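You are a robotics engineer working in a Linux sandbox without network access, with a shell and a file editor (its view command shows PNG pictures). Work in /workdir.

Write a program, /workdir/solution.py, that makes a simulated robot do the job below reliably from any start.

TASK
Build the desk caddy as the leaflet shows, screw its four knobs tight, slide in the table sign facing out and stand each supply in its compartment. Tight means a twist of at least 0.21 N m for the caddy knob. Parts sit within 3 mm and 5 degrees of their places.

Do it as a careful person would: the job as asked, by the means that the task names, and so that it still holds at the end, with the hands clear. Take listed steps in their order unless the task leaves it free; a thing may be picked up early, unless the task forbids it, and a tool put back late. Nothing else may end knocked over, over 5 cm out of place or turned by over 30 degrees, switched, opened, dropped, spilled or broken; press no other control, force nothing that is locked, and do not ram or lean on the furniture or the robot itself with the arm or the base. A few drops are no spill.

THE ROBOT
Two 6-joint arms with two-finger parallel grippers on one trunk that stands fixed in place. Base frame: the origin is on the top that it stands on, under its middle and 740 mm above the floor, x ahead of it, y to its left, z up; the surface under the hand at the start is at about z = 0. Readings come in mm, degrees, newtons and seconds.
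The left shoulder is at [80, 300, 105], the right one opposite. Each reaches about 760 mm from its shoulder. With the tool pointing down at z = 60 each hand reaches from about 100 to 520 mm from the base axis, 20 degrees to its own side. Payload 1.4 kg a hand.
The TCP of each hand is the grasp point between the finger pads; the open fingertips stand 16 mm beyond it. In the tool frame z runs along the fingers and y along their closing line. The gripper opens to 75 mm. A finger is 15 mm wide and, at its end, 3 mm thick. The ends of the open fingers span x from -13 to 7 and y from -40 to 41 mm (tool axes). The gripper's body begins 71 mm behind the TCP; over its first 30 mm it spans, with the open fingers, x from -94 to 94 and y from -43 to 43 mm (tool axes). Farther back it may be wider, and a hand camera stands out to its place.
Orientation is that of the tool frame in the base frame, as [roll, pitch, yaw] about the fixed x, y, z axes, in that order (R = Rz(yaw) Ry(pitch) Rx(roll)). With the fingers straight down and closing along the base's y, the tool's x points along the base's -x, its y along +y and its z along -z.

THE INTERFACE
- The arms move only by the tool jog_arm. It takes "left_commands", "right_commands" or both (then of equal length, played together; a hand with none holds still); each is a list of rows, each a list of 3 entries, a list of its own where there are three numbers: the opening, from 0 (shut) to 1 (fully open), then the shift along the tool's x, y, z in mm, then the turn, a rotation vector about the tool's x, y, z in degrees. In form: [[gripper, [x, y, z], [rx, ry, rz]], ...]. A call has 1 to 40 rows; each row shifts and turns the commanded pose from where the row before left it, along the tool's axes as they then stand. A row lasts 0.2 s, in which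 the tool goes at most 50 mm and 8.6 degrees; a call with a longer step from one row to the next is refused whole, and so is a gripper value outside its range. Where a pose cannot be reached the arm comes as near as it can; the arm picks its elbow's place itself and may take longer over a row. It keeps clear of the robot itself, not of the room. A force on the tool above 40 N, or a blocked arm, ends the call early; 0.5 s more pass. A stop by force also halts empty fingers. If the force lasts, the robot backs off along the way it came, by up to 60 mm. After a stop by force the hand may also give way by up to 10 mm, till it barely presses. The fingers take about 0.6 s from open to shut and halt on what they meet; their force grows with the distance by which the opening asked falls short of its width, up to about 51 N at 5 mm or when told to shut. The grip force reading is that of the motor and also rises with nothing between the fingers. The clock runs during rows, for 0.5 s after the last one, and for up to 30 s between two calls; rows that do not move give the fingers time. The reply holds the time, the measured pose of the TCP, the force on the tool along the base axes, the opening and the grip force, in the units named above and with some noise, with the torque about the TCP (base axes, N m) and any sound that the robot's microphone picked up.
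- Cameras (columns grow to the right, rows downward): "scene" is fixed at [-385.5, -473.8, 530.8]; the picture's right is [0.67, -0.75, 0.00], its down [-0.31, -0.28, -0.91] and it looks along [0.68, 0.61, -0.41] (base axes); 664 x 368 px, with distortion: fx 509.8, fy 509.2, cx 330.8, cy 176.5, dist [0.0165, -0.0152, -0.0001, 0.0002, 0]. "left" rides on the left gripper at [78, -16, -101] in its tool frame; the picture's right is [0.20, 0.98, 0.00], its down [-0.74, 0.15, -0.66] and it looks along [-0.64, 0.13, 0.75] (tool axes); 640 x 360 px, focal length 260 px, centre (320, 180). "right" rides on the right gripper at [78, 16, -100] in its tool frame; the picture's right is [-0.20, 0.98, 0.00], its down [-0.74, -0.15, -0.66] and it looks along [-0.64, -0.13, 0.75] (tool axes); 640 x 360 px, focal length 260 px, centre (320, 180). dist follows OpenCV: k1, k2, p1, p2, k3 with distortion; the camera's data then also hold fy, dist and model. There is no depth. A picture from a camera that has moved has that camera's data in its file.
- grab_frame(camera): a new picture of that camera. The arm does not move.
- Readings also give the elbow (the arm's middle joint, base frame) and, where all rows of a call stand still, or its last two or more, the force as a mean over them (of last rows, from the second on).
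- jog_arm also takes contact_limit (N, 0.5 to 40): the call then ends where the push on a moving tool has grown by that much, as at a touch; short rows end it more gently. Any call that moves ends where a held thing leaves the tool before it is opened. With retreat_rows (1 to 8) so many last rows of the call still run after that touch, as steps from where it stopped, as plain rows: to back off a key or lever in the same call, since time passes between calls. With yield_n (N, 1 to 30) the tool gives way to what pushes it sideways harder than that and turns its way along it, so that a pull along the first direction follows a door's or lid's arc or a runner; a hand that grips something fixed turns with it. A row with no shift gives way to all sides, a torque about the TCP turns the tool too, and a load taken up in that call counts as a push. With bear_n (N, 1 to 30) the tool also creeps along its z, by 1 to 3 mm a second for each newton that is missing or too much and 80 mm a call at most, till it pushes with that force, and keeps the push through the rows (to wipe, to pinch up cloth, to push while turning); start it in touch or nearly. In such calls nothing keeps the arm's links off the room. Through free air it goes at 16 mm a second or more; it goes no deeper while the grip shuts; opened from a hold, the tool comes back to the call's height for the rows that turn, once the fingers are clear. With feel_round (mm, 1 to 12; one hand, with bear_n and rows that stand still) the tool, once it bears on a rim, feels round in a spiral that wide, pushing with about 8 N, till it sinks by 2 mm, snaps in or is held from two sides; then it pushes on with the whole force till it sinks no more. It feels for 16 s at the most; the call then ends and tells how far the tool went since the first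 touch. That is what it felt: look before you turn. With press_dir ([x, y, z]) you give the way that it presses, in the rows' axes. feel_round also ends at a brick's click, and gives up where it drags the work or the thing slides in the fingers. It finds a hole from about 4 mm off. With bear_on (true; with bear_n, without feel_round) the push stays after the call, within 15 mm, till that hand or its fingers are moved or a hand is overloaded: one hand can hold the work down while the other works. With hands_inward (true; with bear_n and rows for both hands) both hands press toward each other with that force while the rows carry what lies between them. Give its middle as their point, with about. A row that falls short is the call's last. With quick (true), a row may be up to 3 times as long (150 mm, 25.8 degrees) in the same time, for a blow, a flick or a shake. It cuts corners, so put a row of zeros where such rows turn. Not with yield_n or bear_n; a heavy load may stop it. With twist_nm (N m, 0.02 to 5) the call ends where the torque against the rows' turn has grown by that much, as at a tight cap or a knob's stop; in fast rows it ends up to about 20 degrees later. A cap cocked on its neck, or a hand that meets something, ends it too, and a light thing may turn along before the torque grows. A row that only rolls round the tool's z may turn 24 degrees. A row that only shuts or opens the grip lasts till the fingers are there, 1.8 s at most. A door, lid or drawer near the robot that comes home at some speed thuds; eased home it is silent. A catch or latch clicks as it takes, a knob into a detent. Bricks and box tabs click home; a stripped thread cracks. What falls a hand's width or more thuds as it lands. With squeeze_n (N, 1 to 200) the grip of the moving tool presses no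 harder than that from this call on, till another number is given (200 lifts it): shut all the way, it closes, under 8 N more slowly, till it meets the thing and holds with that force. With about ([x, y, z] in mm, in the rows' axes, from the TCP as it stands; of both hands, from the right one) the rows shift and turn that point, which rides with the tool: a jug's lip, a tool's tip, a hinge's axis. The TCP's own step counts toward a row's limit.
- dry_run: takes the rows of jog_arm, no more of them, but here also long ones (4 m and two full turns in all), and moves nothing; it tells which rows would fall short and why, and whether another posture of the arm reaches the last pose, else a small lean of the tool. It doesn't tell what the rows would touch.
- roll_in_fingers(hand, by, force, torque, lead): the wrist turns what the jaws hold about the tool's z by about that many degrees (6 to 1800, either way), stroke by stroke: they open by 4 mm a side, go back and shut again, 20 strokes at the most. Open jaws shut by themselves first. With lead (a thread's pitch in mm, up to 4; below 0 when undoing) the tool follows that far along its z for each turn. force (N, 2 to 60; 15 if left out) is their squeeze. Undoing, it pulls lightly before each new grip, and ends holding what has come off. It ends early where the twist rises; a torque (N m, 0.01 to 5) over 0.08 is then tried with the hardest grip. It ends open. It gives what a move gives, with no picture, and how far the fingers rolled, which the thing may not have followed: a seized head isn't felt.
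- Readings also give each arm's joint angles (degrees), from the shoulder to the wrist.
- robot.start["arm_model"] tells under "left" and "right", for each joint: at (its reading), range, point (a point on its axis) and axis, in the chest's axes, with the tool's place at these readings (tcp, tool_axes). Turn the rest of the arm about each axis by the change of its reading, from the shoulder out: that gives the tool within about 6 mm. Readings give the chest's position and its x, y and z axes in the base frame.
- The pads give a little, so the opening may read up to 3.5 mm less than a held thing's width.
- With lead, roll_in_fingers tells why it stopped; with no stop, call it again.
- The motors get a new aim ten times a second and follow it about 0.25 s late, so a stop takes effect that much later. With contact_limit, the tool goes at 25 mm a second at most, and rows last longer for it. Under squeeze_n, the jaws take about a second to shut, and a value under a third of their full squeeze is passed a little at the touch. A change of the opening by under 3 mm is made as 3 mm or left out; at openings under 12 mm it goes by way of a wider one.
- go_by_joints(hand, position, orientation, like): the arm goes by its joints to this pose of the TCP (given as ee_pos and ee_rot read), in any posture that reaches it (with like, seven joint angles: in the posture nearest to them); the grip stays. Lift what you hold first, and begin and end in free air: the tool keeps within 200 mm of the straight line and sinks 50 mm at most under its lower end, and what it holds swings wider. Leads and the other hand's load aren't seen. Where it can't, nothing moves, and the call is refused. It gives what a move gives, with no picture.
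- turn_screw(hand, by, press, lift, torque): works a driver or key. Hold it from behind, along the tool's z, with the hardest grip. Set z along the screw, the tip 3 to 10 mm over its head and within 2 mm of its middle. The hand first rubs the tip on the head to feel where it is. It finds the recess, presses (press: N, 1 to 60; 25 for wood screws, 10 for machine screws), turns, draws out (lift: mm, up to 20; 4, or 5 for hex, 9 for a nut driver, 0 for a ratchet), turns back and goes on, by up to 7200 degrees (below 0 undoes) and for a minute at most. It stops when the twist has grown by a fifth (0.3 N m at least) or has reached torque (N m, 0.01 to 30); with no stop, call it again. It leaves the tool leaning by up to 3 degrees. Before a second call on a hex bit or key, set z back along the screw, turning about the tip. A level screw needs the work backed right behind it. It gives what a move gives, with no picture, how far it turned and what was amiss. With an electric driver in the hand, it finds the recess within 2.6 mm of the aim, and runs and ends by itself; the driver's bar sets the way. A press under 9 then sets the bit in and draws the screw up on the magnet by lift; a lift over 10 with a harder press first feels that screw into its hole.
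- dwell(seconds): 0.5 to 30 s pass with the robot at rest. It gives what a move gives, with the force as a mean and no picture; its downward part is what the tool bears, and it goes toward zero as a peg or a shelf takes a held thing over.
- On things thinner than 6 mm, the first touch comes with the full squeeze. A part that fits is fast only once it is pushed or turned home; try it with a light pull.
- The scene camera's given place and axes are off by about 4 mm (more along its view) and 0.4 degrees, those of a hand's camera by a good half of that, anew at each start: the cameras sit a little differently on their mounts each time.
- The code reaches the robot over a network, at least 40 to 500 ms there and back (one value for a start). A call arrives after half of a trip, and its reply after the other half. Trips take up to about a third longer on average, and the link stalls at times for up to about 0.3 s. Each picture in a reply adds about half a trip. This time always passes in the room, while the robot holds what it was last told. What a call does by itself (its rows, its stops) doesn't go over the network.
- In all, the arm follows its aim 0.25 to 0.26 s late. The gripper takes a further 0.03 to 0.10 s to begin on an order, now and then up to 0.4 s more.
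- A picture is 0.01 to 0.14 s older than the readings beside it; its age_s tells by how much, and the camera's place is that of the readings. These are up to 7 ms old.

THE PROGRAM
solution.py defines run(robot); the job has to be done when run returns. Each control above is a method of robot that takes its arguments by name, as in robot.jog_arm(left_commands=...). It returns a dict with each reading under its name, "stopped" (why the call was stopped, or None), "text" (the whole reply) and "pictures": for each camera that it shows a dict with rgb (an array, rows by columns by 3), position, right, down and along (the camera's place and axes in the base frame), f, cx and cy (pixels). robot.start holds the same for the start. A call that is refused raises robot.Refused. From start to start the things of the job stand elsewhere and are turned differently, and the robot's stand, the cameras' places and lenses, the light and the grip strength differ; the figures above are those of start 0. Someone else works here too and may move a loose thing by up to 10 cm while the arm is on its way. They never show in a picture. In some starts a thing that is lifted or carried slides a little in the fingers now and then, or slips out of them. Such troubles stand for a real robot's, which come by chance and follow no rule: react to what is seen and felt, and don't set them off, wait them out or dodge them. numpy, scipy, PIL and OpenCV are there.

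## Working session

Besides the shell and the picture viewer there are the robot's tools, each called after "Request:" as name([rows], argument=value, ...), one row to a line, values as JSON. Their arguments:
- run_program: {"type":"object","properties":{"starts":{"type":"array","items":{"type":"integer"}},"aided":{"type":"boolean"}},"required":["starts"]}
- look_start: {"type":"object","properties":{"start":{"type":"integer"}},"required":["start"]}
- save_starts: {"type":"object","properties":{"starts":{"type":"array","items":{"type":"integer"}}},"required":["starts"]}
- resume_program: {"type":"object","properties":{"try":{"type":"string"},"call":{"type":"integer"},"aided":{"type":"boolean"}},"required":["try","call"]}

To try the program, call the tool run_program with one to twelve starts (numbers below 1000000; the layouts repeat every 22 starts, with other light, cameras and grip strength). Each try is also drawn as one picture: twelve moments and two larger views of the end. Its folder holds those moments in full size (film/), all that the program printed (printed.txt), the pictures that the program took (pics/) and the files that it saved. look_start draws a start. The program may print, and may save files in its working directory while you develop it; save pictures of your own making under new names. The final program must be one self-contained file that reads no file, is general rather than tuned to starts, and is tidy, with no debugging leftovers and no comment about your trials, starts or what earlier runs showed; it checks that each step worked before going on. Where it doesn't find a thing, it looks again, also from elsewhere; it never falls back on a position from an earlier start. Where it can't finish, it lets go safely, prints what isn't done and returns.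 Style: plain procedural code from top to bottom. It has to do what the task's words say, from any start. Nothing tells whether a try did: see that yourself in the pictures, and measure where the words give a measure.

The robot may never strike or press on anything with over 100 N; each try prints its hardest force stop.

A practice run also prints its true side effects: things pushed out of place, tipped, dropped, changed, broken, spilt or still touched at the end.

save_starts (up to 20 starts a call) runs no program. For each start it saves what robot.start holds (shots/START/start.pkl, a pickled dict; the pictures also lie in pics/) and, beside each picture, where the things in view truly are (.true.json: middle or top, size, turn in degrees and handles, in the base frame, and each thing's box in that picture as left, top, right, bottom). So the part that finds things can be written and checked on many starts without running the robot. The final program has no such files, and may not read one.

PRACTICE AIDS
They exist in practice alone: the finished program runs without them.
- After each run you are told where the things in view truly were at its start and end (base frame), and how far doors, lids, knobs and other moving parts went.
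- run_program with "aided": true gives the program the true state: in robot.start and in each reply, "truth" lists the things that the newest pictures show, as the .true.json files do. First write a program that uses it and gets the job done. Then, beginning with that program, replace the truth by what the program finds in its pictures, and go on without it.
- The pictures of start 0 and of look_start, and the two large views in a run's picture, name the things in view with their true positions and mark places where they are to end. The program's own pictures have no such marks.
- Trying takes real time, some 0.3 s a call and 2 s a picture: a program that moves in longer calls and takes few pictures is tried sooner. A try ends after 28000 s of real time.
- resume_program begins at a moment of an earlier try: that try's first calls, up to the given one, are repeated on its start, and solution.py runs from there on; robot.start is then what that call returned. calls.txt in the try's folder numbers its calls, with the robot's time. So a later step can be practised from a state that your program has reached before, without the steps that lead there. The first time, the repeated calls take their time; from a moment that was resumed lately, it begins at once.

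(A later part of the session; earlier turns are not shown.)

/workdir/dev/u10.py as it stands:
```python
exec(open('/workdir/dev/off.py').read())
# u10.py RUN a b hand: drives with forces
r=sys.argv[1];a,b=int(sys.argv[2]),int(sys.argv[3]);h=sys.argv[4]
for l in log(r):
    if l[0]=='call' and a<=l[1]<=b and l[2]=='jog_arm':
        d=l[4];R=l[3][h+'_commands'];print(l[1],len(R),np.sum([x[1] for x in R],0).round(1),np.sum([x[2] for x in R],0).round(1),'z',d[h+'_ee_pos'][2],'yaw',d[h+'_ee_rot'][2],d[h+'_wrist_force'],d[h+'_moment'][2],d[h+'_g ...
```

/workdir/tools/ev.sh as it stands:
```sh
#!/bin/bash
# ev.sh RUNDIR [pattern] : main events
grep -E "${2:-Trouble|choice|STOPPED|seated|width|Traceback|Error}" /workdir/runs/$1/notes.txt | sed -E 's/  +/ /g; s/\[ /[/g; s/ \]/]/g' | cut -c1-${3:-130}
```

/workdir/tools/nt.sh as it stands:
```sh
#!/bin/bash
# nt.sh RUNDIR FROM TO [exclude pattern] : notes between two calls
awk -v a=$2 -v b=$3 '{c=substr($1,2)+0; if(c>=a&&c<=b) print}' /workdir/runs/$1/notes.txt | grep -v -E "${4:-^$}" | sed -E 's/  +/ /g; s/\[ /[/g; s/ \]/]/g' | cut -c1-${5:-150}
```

```bash
cd /workdir; for d in $(ls runs | grep ^049); do echo $d; bash tools/ev.sh $d "Trouble|STOPPED|Error|real time|Traceback|slide_caddy|relay" 140; done
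```

```text
049_start352
[211 386s] choice building_plans slide_caddy left post 0.0 [261.88 215.12 0.17] 147.42
[313 544s] Trouble: no hand can get on with the post
[314 554s] Trouble: no hand can get on with the post
[315 562s] Trouble: no hand can get on with the post
[316 571s] choice thinning_plans relay left knob 0.0 [395.12 530.5 0.] -144.5
[341 620s] choice thinning_plans relay left crayon tube 15.0 [365.88 28.91 0.] -84.36
[368 674s] Trouble: no hand can get on with the post
[369 686s] Trouble: no hand can get on with the post
[370 698s] Trouble: no hand can get on with the post
[371 709s] Trouble: no hand can get on with the post
[372 720s] Trouble: no hand can get on with the post
[373 732s] Trouble: no hand can get on with the post
[378 749s] real time 816.71
049_start354
[269 390s] choice building_plans slide_caddy right post 0.0 [278.8 -180.23 0.83] -19.77
[386 541s] choice building_plans slide_caddy right post 0.0 [276.19 -183.04 0.95] -82.26
[432 604s] choice building_plans slide_caddy right post 0.0 [274.31 -185.37 0.09] -169.28
[660 971s] STOPPED jog_arm stopped in row 19 (right hand): the torque grew by the amount asked; the commanded pose is now the measured one
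[760 1152s] STOPPED jog_arm stopped in row 30 (right hand): the torque grew by the amount asked; the commanded pose is now the measured one
[884 1359s] STOPPED jog_arm stopped in row 7 (right hand): the torque grew by the amount asked; the commanded pose is now the measured one
[904 1390s] STOPPED jog_arm stopped in row 12 (right hand): the torque grew by the amount asked; the commanded pose is now the measured one
[919 1409s] choice clearing_plans slide_caddy right green wall 10.0 [264.82 -199.73 0.22] -32.48
[933 1431s] choice building_plans relay left knob 40.0 [153.49 -129.65 0.] 99.36
[939 1456s] choice building_plans relay right knob 40.0 [100.53 -498.08 0.] 141.35
[1009 1582s] STOPPED jog_arm stopped in row 14 (right hand): the torque grew by the amount asked; the commanded pose is now the measured one
[1029 1614s] STOPPED jog_arm stopped in row 11 (right hand): the torque grew by the amount asked; the commanded pose is now the measured one
[1049 1647s] STOPPED jog_arm stopped in row 12 (right hand): the torque grew by the amount asked; the commanded pose is now the measured one
[1068 1677s] STOPPED jog_arm stopped in row 12 (right hand): the torque grew by the amount asked; the commanded pose is now the measured one
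[1088 1709s] STOPPED jog_arm stopped in row 12 (right hand): the torque grew by the amount asked; the commanded pose is now the measured one
[1108 1741s] STOPPED jog_arm stopped in row 10 (right hand): the torque grew by the amount asked; the commanded pose is now the measured one
[1129 1772s] STOPPED jog_arm stopped in row 11 (right hand): the torque grew by the amount asked; the commanded pose is now the measured one
[1150 1812s] STOPPED jog_arm stopped in row 29 (right hand): the torque grew by the amount asked; the commanded pose is now the measured one
[1263 1978s] choice building_plans slide_caddy right green wall 10.0 [247.56 -197.04 0.01] -54.28
[1311 2090s] choice building_plans slide_caddy right green wall 10.0 [248.87 -156.61 0.62] -97.97
[1384 2228s] real time 3079.04
049_start356
[416 749s] choice building_plans slide_caddy left post 15.0 [240.82 16.09 0.49] -16.02
[589 1077s] STOPPED jog_arm stopped in row 13 (right hand): the torque grew by the amount asked; the commanded pose is now the measured one
[615 1134s] STOPPED jog_arm stopped in row 12 (right hand): the torque grew by the amount asked; the commanded pose is now the measured one
[635 1175s] STOPPED jog_arm stopped in row 12 (right hand): the torque grew by the amount asked; the commanded pose is now the measured one
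[655 1217s] STOPPED jog_arm stopped in row 12 (right hand): the torque grew by the amount asked; the commanded pose is now the measured one
[681 1272s] STOPPED jog_arm stopped in row 12 (right hand): the torque grew by the amount asked; the commanded pose is now the measured one
[702 1320s] STOPPED jog_arm stopped in row 23 (right hand): the torque grew by the amount asked; the commanded pose is now the measured one
[727 1361s] Trouble: the hand does not settle over the knob
[812 1559s] STOPPED jog_arm stopped in row 30 (right hand): the torque grew by the amount asked; the commanded pose is now the measured one
[827 1587s] choice building_plans relay right knob 20.0 [142.2 119.46 0.] -172.38
[948 1894s] STOPPED jog_arm stopped in row 9 (left hand): the torque grew by the amount asked; the commanded pose is now the measured one
[961 1916s] choice clearing_plans slide_caddy left green wall 10.0 [225.27 7.15 -0.59] 179.77
[977 1963s] choice building_plans relay left knob 40.0 [397.6 413.9 0.] 149.57
[1049 2111s] STOPPED jog_arm stopped in row 5 (left hand): the torque grew by the amount asked; the commanded pose is now the measured one
[1069 2148s] STOPPED jog_arm stopped in row 5 (left hand): the torque grew by the amount asked; the commanded pose is now the measured one
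[1089 2188s] STOPPED jog_arm stopped in row 13 (left hand): the torque grew by the amount asked; the commanded pose is now the measured one
[1143 2319s] STOPPED jog_arm stopped in row 8 (left hand): the torque grew by the amount asked; the commanded pose is now the measured one
[1320 2665s] choice building_plans slide_caddy left blue wall 20.0 [227.12 17.78 -0.83] 118.59
[1382 2828s] real time 3783.34
049_start359
[237 413s] Trouble: the post does not go in
[238 414s] choice building_plans relay left post 27.85 [128.88 3.04 0.] 44.88
[325 556s] choice building_plans relay left post 0.0 [119.4 -3.54 0.] -53.0
[459 766s] choice building_plans slide_caddy right post 15.0 [259.39 -129.74 -0.62] -28.83
[494 822s] Trouble: a pose is out of reach
[495 823s] choice building_plans slide_caddy right post 0.0 [258.6 -130.93 1.99] -56.04
[584 1007s] Trouble: the yellow wall does not go in
[585 1008s] choice building_plans relay left yellow wall 30.16 [291.88 52.19 5.] 89.77
[618 1055s] Trouble: a pose is out of reach
[619 1056s] choice building_plans slide_caddy right post 0.0 [252.72 -96.88 0.69] -174.21
[663 1134s] choice building_plans slide_caddy right yellow wall 10.0 [255.29 -133.41 1.03] 112.33
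[700 1199s] Trouble: a pose is out of reach
[701 1200s] choice building_plans slide_caddy right post 0.0 [260.96 -132.69 2.22] 84.11
[923 1623s] STOPPED jog_arm stopped in row 33 (right hand): the torque grew by the amount asked; the commanded pose is now the measured one
[1020 1825s] STOPPED jog_arm stopped in row 25 (right hand): the torque grew by the amount asked; the commanded pose is now the measured one
[1124 2035s] STOPPED jog_arm stopped in row 9 (right hand): the torque grew by the amount asked; the commanded pose is now the measured one
[1140 2059s] choice clearing_plans slide_caddy right green wall 10.0 [228.75 -98. 0.44] -94.81
[1154 2084s] choice building_plans relay right knob 30.0 [117.47 69.34 0.] -30.98
[1249 2274s] STOPPED jog_arm stopped in row 14 (right hand): the torque grew by the amount asked; the commanded pose is now the measured one
[1269 2311s] STOPPED jog_arm stopped in row 12 (right hand): the torque grew by the amount asked; the commanded pose is now the measured one
[1297 2378s] STOPPED jog_arm stopped in row 22 (right hand): the torque grew by the amount asked; the commanded pose is now the measured one
[1409 2580s] choice building_plans slide_caddy right yellow wall 10.0 [254.37 -113.35 -0.42] 86.19
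[1494 2782s] real time 3628.94
049_start360
[169 270s] choice <lambda> relay left glue bottle 55.0 [256.89 423.93 0.] -46.87
[437 641s] choice building_plans slide_caddy right post 0.0 [159.34 -66.31 1.05] -123.54
[491 722s] choice building_plans slide_caddy right post 0.0 [154.89 -67.1 1.26] -16.84
[689 1045s] STOPPED jog_arm stopped in row 12 (right hand): the torque grew by the amount asked; the commanded pose is now the measured one
[715 1091s] STOPPED jog_arm stopped in row 13 (right hand): the torque grew by the amount asked; the commanded pose is now the measured one
[736 1126s] STOPPED jog_arm stopped in row 12 (right hand): the torque grew by the amount asked; the commanded pose is now the measured one
[757 1157s] STOPPED jog_arm stopped in row 8 (right hand): the torque grew by the amount asked; the commanded pose is now the measured one
[813 1244s] STOPPED jog_arm stopped in row 14 (right hand): the torque grew by the amount asked; the commanded pose is now the measured one
[832 1276s] STOPPED jog_arm stopped in row 7 (right hand): the torque grew by the amount asked; the commanded pose is now the measured one
[853 1307s] STOPPED jog_arm stopped in row 6 (right hand): the torque grew by the amount asked; the commanded pose is now the measured one
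[873 1337s] STOPPED jog_arm stopped in row 6 (right hand): the torque grew by the amount asked; the commanded pose is now the measured one
[892 1366s] STOPPED jog_arm stopped in row 4 (right hand): the torque grew by the amount asked; the commanded pose is now the measured one
[912 1395s] STOPPED jog_arm stopped in row 4 (right hand): the torque grew by the amount asked; the commanded pose is now the measured one
[932 1424s] STOPPED jog_arm stopped in row 5 (right hand): the torque grew by the amount asked; the commanded pose is now the measured one
[952 1454s] STOPPED jog_arm stopped in row 5 (right hand): the torque grew by the amount asked; the commanded pose is now the measured one
[972 1482s] STOPPED jog_arm stopped in row 4 (right hand): the torque grew by the amount asked; the commanded pose is now the measured one
[992 1512s] STOPPED jog_arm stopped in row 6 (right hand): the torque grew by the amount asked; the commanded pose is now the measured one
[1013 1543s] STOPPED jog_arm stopped in row 6 (right hand): the torque grew by the amount asked; the commanded pose is now the measured one
[1033 1573s] STOPPED jog_arm stopped in row 5 (right hand): the torque grew by the amount asked; the commanded pose is now the measured one
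[1053 1602s] STOPPED jog_arm stopped in row 5 (right hand): the torque grew by the amount asked; the commanded pose is now the measured one
[1074 1633s] STOPPED jog_arm stopped in row 4 (right hand): the torque grew by the amount asked; the commanded pose is now the measured one
[1128 1706s] Trouble: a pose is out of reach
[1147 1735s] STOPPED jog_arm stopped in row 5 (right hand): the torque grew by the amount asked; the commanded pose is now the measured one
[1183 1803s] STOPPED jog_arm stopped in row 15 (right hand): the torque grew by the amount asked; the commanded pose is now the measured one
[1244 1891s] STOPPED jog_arm stopped in row 4 (left hand): the torque grew by the amount asked; the commanded pose is now the measured one
[1264 1919s] STOPPED jog_arm stopped in row 5 (left hand): the torque grew by the amount asked; the commanded pose is now the measured one
[1285 1950s] STOPPED jog_arm stopped in row 9 (left hand): the torque grew by the amount asked; the commanded pose is now the measured one
[1311 1991s] STOPPED jog_arm stopped in row 5 (left hand): the torque grew by the amount asked; the commanded pose is now the measured one
[1331 2020s] STOPPED jog_arm stopped in row 5 (left hand): the torque grew by the amount asked; the commanded pose is now the measured one
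[1350 2045s] Trouble: a pose is out of reach
[1401 2129s] STOPPED jog_arm stopped in row 8 (right hand): the torque grew by the amount asked; the commanded pose is now the measured one
[1448 2211s] STOPPED jog_arm stopped in row 16 (right hand): the torque grew by the amount asked; the commanded pose is now the measured one
[1546 2406s] STOPPED jog_arm stopped in row 29 (right hand): the torque grew by the amount asked; the commanded pose is now the measured one
[1629 2521s] choice building_plans slide_caddy right blue wall 10.0 [144.74 -68.31 0.4] 138.31
[1675 2630s] choice building_plans relay right glue stick 15.0 [119.22 92.46 0.] 84.53
[1689 2672s] STOPPED jog_arm stopped in row 4 (right hand): the held thing left the tool; the commanded pose is now the measured one
[1689 2672s] Trouble: stopped in row 4 (right hand): the held thing left the tool
[1714 2701s] choice clearing_plans relay right pencil tube 15.0 [377.75 -149.18 0.] 46.46
[1741 2760s] choice building_plans relay right glue stick 62.0 [380.29 -48.96 0.] -35.52
[1843 2932s] real time 4212.57
049_start363
[280 456s] choice building_plans slide_caddy left post 15.0 [212.72 228.23 -0.33] 136.07
[431 698s] choice building_plans slide_caddy left blue wall 10.0 [243.41 229.81 -0.38] 34.18
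[641 1058s] STOPPED jog_arm stopped in row 33 (left hand): the torque grew by the amount asked; the commanded pose is now the measured one
[746 1266s] STOPPED jog_arm stopped in row 3 (left hand): the torque grew by the amount asked; the commanded pose is now the measured one
[760 1285s] choice building_plans relay right knob 0.0 [127.07 128.45 0.] 105.54
[887 1529s] STOPPED jog_arm stopped in row 27 (left hand): the torque grew by the amount asked; the commanded pose is now the measured one
[899 1546s] choice building_plans relay right knob 0.0 [89.6 89.52 0.] 121.97
[961 1646s] choice tightening_plans slide_caddy right blue wall 30.0 [202.62 236.62 -0.19] -47.22
[1035 1816s] STOPPED jog_arm stopped in row 33 (left hand): the torque grew by the amount asked; the commanded pose is now the measured one
[1078 1888s] choice building_plans slide_caddy left blue wall 10.0 [232.05 234.17 0.43] -50.99
[1122 1976s] choice building_plans slide_caddy left blue wall 10.0 [261.74 241.91 -0.36] -155.41
[1170 2098s] choice building_plans slide_caddy left yellow wall 10.0 [331.83 240.16 0.13] -152.69
[1255 2292s] real time 2900.7
049_start364
[284 388s] choice building_plans relay left post 15.0 [104.11 111.56 0.] 98.48
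[453 606s] choice building_plans slide_caddy right post 15.0 [188.55 -90.9 0.35] -91.45
[656 910s] STOPPED jog_arm stopped in row 10 (right hand): the torque grew by the amount asked; the commanded pose is now the measured one
[683 952s] STOPPED jog_arm stopped in row 6 (right hand): the torque grew by the amount asked; the commanded pose is now the measured one
[704 980s] STOPPED jog_arm stopped in row 6 (right hand): the torque grew by the amount asked; the commanded pose is now the measured one
[725 1010s] STOPPED jog_arm stopped in row 8 (right hand): the torque grew by the amount asked; the commanded pose is now the measured one
[746 1038s] STOPPED jog_arm stopped in row 4 (right hand): the torque grew by the amount asked; the commanded pose is now the measured one
[872 1252s] STOPPED jog_arm stopped in row 18 (right hand): the torque grew by the amount asked; the commanded pose is now the measured one
[908 1306s] choice building_plans relay left knob 0.0 [250.64 -21.86 0.] -140.6
[1023 1511s] STOPPED jog_arm stopped in row 28 (right hand): the torque grew by the amount asked; the commanded pose is now the measured one
[1044 1541s] STOPPED jog_arm stopped in row 7 (right hand): the torque grew by the amount asked; the commanded pose is now the measured one
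[1060 1561s] choice clearing_plans slide_caddy right yellow wall 10.0 [182.79 -50.32 -0.02] -68.87
[1074 1591s] choice clearing_plans slide_caddy right yellow wall 10.0 [182.55 -56.56 -0.49] -81.57
[1087 1606s] choice building_plans relay left knob 20.0 [233.76 226.96 0.] -117.57
[1094 1631s] Trouble: something is in the hand's way
[1095 1633s] choice building_plans relay right knob 20.0 [359.26 -351.78 0.] 54.55
[1101 1654s] choice building_plans relay right knob 20.0 [262.27 -373.88 0.] -136.98
[1105 1667s] choice building_plans relay right knob 30.0 [392.87 -379.45 0.] 65.16
[1110 1682s] Trouble: something is in the hand's way
[1111 1684s] choice building_plans relay right knob 20.0 [335.75 -387.7 0.] -156.56
[1115 1699s] choice building_plans relay right knob 20.0 [100.37 94.71 0.] -39.37
[1119 1712s] choice clearing_plans slide_caddy right green wall 10.0 [152. -23.77 -0.3] -108.07
[1132 1759s] choice building_plans relay right knob 30.0 [248.13 -438.73 0.] -141.53
[1252 1967s] STOPPED jog_arm stopped in row 17 (right hand): the torque grew by the amount asked; the commanded pose is now the measured one
[1411 2190s] choice building_plans slide_caddy right green wall 10.0 [156.21 -26.91 -0.13] -121.42
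[1467 2319s] real time 3230.95
049_start368
[280 446s] choice building_plans relay left post 0.0 [93.3 141.88 0.] 104.74
[483 785s] choice building_plans slide_caddy left yellow wall 10.0 [174.5 -1.99 0.11] -43.66
[623 1002s] choice building_plans relay left knob 8.56 [340.82 -55.53 0.] 27.6
[692 1113s] STOPPED jog_arm stopped in row 13 (left hand): the torque grew by the amount asked; the commanded pose is now the measured one
[713 1149s] STOPPED jog_arm stopped in row 13 (left hand): the torque grew by the amount asked; the commanded pose is now the measured one
[732 1183s] STOPPED jog_arm stopped in row 11 (left hand): the torque grew by the amount asked; the commanded pose is now the measured one
[752 1217s] STOPPED jog_arm stopped in row 12 (left hand): the torque grew by the amount asked; the commanded pose is now the measured one
[772 1252s] STOPPED jog_arm stopped in row 12 (left hand): the torque grew by the amount asked; the commanded pose is now the measured one
[800 1316s] STOPPED jog_arm stopped in row 22 (left hand): the torque grew by the amount asked; the commanded pose is now the measured one
[925 1546s] STOPPED jog_arm stopped in row 7 (left hand): the torque grew by the amount asked; the commanded pose is now the measured one
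[973 1617s] Trouble: the knob is not where it was
[1042 1736s] STOPPED jog_arm stopped in row 10 (left hand): the torque grew by the amount asked; the commanded pose is now the measured one
[1062 1770s] STOPPED jog_arm stopped in row 10 (left hand): the torque grew by the amount asked; the commanded pose is now the measured one
[1082 1804s] STOPPED jog_arm stopped in row 11 (left hand): the torque grew by the amount asked; the commanded pose is now the measured one
[1102 1838s] STOPPED jog_arm stopped in row 10 (left hand): the torque grew by the amount asked; the commanded pose is now the measured one
[1122 1872s] STOPPED jog_arm stopped in row 11 (left hand): the torque grew by the amount asked; the commanded pose is now the measured one
[1142 1907s] STOPPED jog_arm stopped in row 11 (left hand): the torque grew by the amount asked; the commanded pose is now the measured one
[1162 1942s] STOPPED jog_arm stopped in row 11 (left hand): the torque grew by the amount asked; the commanded pose is now the measured one
[1184 1979s] STOPPED jog_arm stopped in row 7 (left hand): the torque grew by the amount asked; the commanded pose is now the measured one
[1211 2036s] STOPPED jog_arm stopped in row 13 (left hand): the torque grew by the amount asked; the commanded pose is now the measured one
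[1226 2058s] choice building_plans relay left knob 40.0 [394.42 -1.77 0.] -14.16
[1231 2080s] choice building_plans relay right knob 40.0 [123.52 -488.59 0.] -76.63
[1304 2218s] STOPPED jog_arm stopped in row 5 (right hand): the torque grew by the amount asked; the commanded pose is now the measured one
[1324 2255s] STOPPED jog_arm stopped in row 12 (right hand): the torque grew by the amount asked; the commanded pose is now the measured one
[1344 2291s] STOPPED jog_arm stopped in row 11 (right hand): the torque grew by the amount asked; the commanded pose is now the measured one
[1365 2327s] STOPPED jog_arm stopped in row 10 (right hand): the torque grew by the amount asked; the commanded pose is now the measured one
[1385 2362s] STOPPED jog_arm stopped in row 11 (right hand): the torque grew by the amount asked; the commanded pose is now the measured one
[1406 2398s] STOPPED jog_arm stopped in row 11 (right hand): the torque grew by the amount asked; the commanded pose is now the measured one
[1425 2433s] STOPPED jog_arm stopped in row 10 (right hand): the torque grew by the amount asked; the commanded pose is now the measured one
[1445 2468s] STOPPED jog_arm stopped in row 10 (right hand): the torque grew by the amount asked; the commanded pose is now the measured one
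[1465 2503s] STOPPED jog_arm stopped in row 10 (right hand): the torque grew by the amount asked; the commanded pose is now the measured one
[1493 2562s] STOPPED jog_arm stopped in row 6 (right hand): the torque grew by the amount asked; the commanded pose is now the measured one
[1524 2615s] Trouble: a pose is out of reach
[1531 2623s] Trouble: a pose is out of reach
[1532 2625s] choice building_plans relay right table sign 0.56 [189.36 -205.49 5.] -89.87
[1567 2672s] Trouble: a pose is out of reach
[1574 2682s] Trouble: a pose is out of reach
[1575 2684s] choice building_plans relay right table sign 1.14 [190.49 -209.97 5.] 90.02
[1587 2710s] Trouble: the table sign does not go back into its rack
[1592 2722s] Trouble: a pose is out of reach
[1593 2724s] choice building_plans relay right table sign 1.22 [190.49 -209.97 5.] 90.02
[1605 2749s] Trouble: the table sign does not go back into its rack
[1606 2751s] choice building_plans relay right table sign 1.28 [190.49 -209.97 5.] 90.02
[1618 2774s] Trouble: the table sign does not go back into its rack
[1619 2777s] choice building_plans relay right table sign 1.29 [190.49 -209.97 5.] -89.98
[1631 2805s] Trouble: the table sign does not go back into its rack
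[1644 2826s] Trouble: the table sign does not go back into its rack
[1649 2834s] real time 4162.32
```

```bash
cd /workdir; for d in $(ls runs | grep ^049); do echo $d; grep -A5 PULLED runs/$d/notes.txt | grep -E "PULLED|locate caddy" | sed -E 's/  +/ /g; s/\[ /[/g; s/ \]/]/g' | awk '/PULLED/{ if(p) print p; p=$0; sub(/ [0-9]+s\] PULLED/,"",p); got=0; next} {if(!got && $5>0.4){p=p" spin "$NF; got=1}} END{print p}' | awk '{m=0; for(i=2;i<NF-2;i++){x=$i; gsub(/[][]/,"",x); if(x+0>m)m=x+0}; if(m>0.12) print; else n++} END{print "  idle pulls",n}'; done
```

```text
049_start352
  idle pulls 1
049_start354
[671 [0.1 0.18 0.22 0.32 0.3 0.39] 0.08 spin -6.19]
[774 [0.03 0.05 0.09 0.13 0.18 0.25 0.24 0.29 0.36] 0.08 spin -5.75]
[915 [0.07 0.13 0.16 0.18 0.26 0.36] 0.09 spin -0.6]
[1159 [0.18 0.25 0.35 0.36] 0.08 spin -1.9]
  idle pulls 8
049_start356
[714 [0.1 0.16 0.15 0.26 0.27 0.36] 0.08 spin -0.62]
[823 [0.1 0.13 0.16 0.17 0.27 0.32 0.3] 0.08 spin -1.53]
[957 [0.18 0.23 0.3 0.28 0.39] 0.08 spin -0.65]
[1157 [0.24 0.23 0.27 0.24 0.17 0.14 0.23 0.2 0.21 0.23] 0.08 spin -15.25]
[1177 [0.17 0.14 0.18 0.18 0.33 0.35] 0.08 spin -6.59]
  idle pulls 8
049_start359
[932 [0.18 0.34 0.2 0.35] 0.09 spin -4.55]
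[1028 [0.28 0.27 0.37] 0.08 spin -0.7]
[1136 [0.15 0.27 0.25 0.24 0.26 0.29 0.33] 0.08 spin -13.82]
[1304 [0.3 0.32 0.27] 0.08 spin -1.15]
  idle pulls 2
049_start360
[764 [0.29 0.4] 0.08 spin -0.27]
[1192 [0.25 0.23 0.33 0.26 0.4] 0.08 spin -4.74]
[1458 [0.15 0.19 0.3 0.34 0.44] 0.08 spin -1.75]
[1559 [0.02 0.04 0.06 0.22 0.18 0.2 0.3 0.24 0.47] 0.08 spin -1.65]
  idle pulls 24
049_start363
[652 [0.13 0.27 0.23 0.16 0.32 0.35] 0.08 spin -10.39]
[756 [0.27 0.23 0.34 0.26 0.33] 0.08 spin -7.96]
[895 [0.32 0.31 0.25] 0.08 spin -2.01]
[1043 [0.23 0.22 0.36] 0.08 spin -3.2]
  idle pulls 
049_start364
[754 [0.23 0.25 0.36] 0.08 spin -0.27]
[881 [0.2 0.28 0.27 0.28 0.32] 0.08 spin -8.38]
[1056 [0.15 0.21 0.16 0.26 0.32 0.27 0.43] 0.08 spin -6.44]
[1261 [0.21 0.13 0.21 0.27 0.39] 0.09 spin -6.64]
  idle pulls 5
049_start368
[814 [0.17 0.19 0.24 0.24 0.12 0.3 0.29 0.21 0.39] 0.08 spin -14.9]
[940 [0.2 0.21 0.17 0.22 0.28 0.3 0.26 0.25 0.23 0.27] 0.08 spin -16.9]
[966 [0.24 0.14 0.23 0.23 0.21 0.29 0.27 0.28 0.32] 0.08 spin -24.36]
[1222 [0.17 0.15 0.2 0.29 0.34 0.57] 0.08 spin -1.92]
[1501 [0.22 0.34 0.37] 0.08 spin -1.19]
  idle pulls 22
```

```bash
cd /workdir; bash tools/nt.sh 049_start368 1030 1066 "settle|lag|locate" 190; python3 dev/u10.py 049_start368 1036 1044 left; bash tools/nt.sh 049_start360 850 876 "settle|lag|locate" 190
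```

```text
[1031 1712s] reach miss [0.51 1.36 -16.87 -0.14 0.02 -0.25]
[1033 1716s] reach miss [-1.11 0.88 -2.41 0.19 0.2 -0.28]
[1035 1720s] width 26.5 27.6
[1036 1723s] turn 231.0 False 0.06 [0.4, -4.0, 7.3] 26.3 18.45 [0.25, 0.11] [-0.16 -0.08] [-0.31 1.96 0.23 -1.18 -0.02 -129.51]
[1041 1732s] width 26.5 27.6
[1042 1736s] STOPPED jog_arm stopped in row 10 (left hand): the torque grew by the amount asked; the commanded pose is now the measured one
[1042 1736s] turn 231.0 True -0.08 [-0.5, 3.5, -0.2] 26.5 20.86 [0.04, 0.06] [-0.16 -0.08] [-3.76 2.59 1.47 -0.59 1.55 176.63]
[1047 1744s] width 26.5 27.6
[1048 1746s] turn 3.5 False 0.07 [-1.8, -0.9, 13.7] 26.5 19.05 [0.16, -0.04] [-0.61 -0.3] [-1.3 3.28 2.31 -1.28 0.09 2.24]
[1049 1747s] turn 7.0 False 0.09 [-1.5, 0.2, 14.1] 26.5 19.08 [0.04, 0.02] [-0.61 -0.3] [-0.88 3.29 2.28 -1.41 0.08 5.44]
[1050 1749s] turn 10.5 False 0.06 [-0.1, 0.6, 14.2] 26.5 19.13 [0.01, 0.02] [-0.61 -0.3] [-0.76 3.19 2.23 -1.54 0.09 9.15]
[1051 1750s] turn 14.0 False 0.07 [-0.6, -1.0, 14.6] 26.5 19.06 [0.07, -0.07] [-0.61 -0.3] [-0.13 3.36 2.29 -1.65 0.19 12.74]
[1052 1752s] turn 17.5 False 0.06 [-0.7, 0.8, 15.0] 26.5 19.06 [0.03, -0.06] [-0.61 -0.3] [-0.29 3.29 2.3 -1.55 0.19 16.15]
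[1053 1754s] turn 21.0 False 0.08 [-0.8, -1.8, 13.9] 26.5 19.11 [0.16, -0.05] [-0.61 -0.3] [-0.66 3.01 2.25 -1.66 0.39 19.74]
[1054 1755s] turn 24.5 False 0.11 [0.3, 1.3, 12.5] 26.5 19.2 [0.09, -0.11] [-0.61 -0.3] [0.13 3.43 2.15 -1.65 0.47 23.04]
[1055 1757s] turn 28.0 False 0.12 [2.9, -2.9, 14.5] 26.5 19.2 [0.07, -0.12] [-0.61 -0.3] [0.22 3.16 2.16 -1.64 0.56 26.45]
[1056 1758s] turn 31.5 False 0.07 [2.3, -0.4, 13.6] 26.5 19.19 [0.34, -0.08] [-0.61 -0.3] [-0.04 3.36 2.17 -1.54 0.76 29.64]
[1057 1760s] turn 35.0 False 0.05 [2.4, -0.7, 13.7] 26.5 19.19 [0.3, 0.02] [-0.61 -0.3] [-0. 3.29 2.17 -1.52 0.87 33.24]
[1057 1760s] PULLED [-0.01 0.01 -0.02 -0.01 -0.02 0. 0.03 0.04 -0.01 -0.03] 0.08
[1061 1766s] width 26.3 27.6
[1062 1770s] STOPPED jog_arm stopped in row 10 (left hand): the torque grew by the amount asked; the commanded pose is now the measured one
[1062 1770s] turn 231.0 True -0.07 [-1.1, 4.1, -2.7] 26.3 22.88 [-0.02, -0.12] [-0.16 -0.08] [-4.3 5.18 -0.3 0.14 4.17 175.65]
1036 13 [16.7 -9.1  3.2] [  4.    1.4 231.1] z 99.1 yaw -9.6 [0.4, -4.0, 7.3] 0.06 26.3  0.4
1037 2 [  7.8  15.2 -13.5] [-4.1  2.5 -1. ] z 99.8 yaw -9.3 [-0.2, 2.4, -2.7] 0.02 26.3  
1038 16 [-0.1  6.4  4.9] [  -2.1   -1.5 -230.1] z 98.0 yaw -139.4 [2.7, -4.4, 1.2] -0.08 55.4  
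1040 2 [ 0.1 -2.8 -3.3] [1.2 1.2 0.8] z 100.2 yaw -139.7 [0.3, -2.9, 1.2] 0.06 55.4  
1041 6 [0. 0. 0.] [0. 0. 0.] z 100.2 yaw -139.6 [0.9, -4.7, 1.3] 0.02 26.5  
1042 13 [14.1 -7.3  6.9] [  1.6   2.6 231. ] z 99.6 yaw 43.6 [-0.5, 3.5, -0.2] -0.08 26.5 stopped in row 10  0.4
1043 1 [-4.3  2.8 -1.3] [ 0.5 -0.9  0.1] z 100.3 yaw 43.8 [-1.3, 6.1, -0.4] -0.06 26.5  
1044 14 [-0.7 10.2 -1.2] [  -2.9   -3.6 -176.8] z 102.5 yaw -139.4 [2.5, -3.0, 2.0] -0.09 55.4  
[852 1305s] width 26.5 27.6
[853 1307s] STOPPED jog_arm stopped in row 6 (right hand): the torque grew by the amount asked; the commanded pose is now the measured one
[853 1307s] turn 238.0 True -0.11 [-0.4, 1.7, 1.4] 26.5 20.69 [0.25, -0.01] [0.08 -0.17] [0.08 -1.48 1.16 -0.22 -1.38 69.06]
[857 1313s] width 27.0 27.6
[858 1314s] turn 3.5 False 0.09 [5.9, -0.7, 11.8] 27.0 18.86 [0.14, -0.13] [0.31 -0.63] [-2.44 0.85 3.51 -0.39 -1.09 2.96]
[859 1316s] turn 7.0 False 0.02 [4.5, -2.9, 10.5] 27.0 19.16 [0.38, -0.19] [0.31 -0.63] [-2.5 1.04 3.21 -0.37 -1.15 6.46]
[860 1317s] turn 10.5 False 0.07 [3.5, -2.4, 9.6] 27.0 19.86 [0.4, -0.29] [0.31 -0.63] [-2.5 0.82 2.51 -0.16 -1.19 9.86]
[861 1319s] turn 14.0 False 0.1 [0.7, -2.3, 12.3] 27.0 19.56 [0.29, -0.26] [0.31 -0.63] [-2.4 0.63 2.81 -0.05 -1.23 13.36]
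[862 1320s] turn 17.5 False 0.08 [2.0, -3.2, 11.0] 27.0 19.46 [0.49, -0.23] [0.31 -0.63] [-2.21 0.48 2.91 -0.13 -1.29 16.96]
[863 1322s] turn 21.0 False 0.11 [2.0, -2.6, 11.4] 27.0 19.57 [0.36, -0.3] [0.31 -0.63] [-2.16 0.38 2.8 -0.08 -1.54 20.06]
[864 1323s] turn 24.5 False 0.06 [2.1, -3.7, 10.1] 27.0 19.27 [0.76, -0.29] [0.31 -0.63] [-2.69 -0.37 3.09 -0.06 -1.59 23.96]
[865 1325s] turn 28.0 False 0.06 [1.1, -4.1, 10.8] 27.0 19.48 [0.66, -0.34] [0.31 -0.63] [-2.51 -0.52 2.89 0.06 -1.62 27.56]
[866 1326s] turn 31.5 False 0.07 [1.3, -5.0, 12.1] 27.0 19.39 [0.74, -0.38] [0.31 -0.63] [-2.66 -0.91 2.98 0.01 -1.79 30.65]
[867 1327s] turn 35.0 False 0.03 [-0.6, -4.4, 10.5] 27.0 19.69 [0.81, -0.49] [0.31 -0.63] [-2.58 -0.78 2.67 0.03 -1.84 34.05]
[867 1327s] PULLED [0.01 -0.06 -0.01 0.02 0. 0.03 -0.02 -0.02 -0.01 -0.05] 0.08
[872 1334s] width 27.0 27.6
[873 1337s] STOPPED jog_arm stopped in row 6 (right hand): the torque grew by the amount asked; the commanded pose is now the measured one
[873 1337s] turn 238.0 True -0.12 [-0.6, 2.6, 1.9] 27.0 21.1 [0.38, -0.06] [0.08 -0.17] [0.19 -2.64 0.38 0.01 -1.38 70.61]
```

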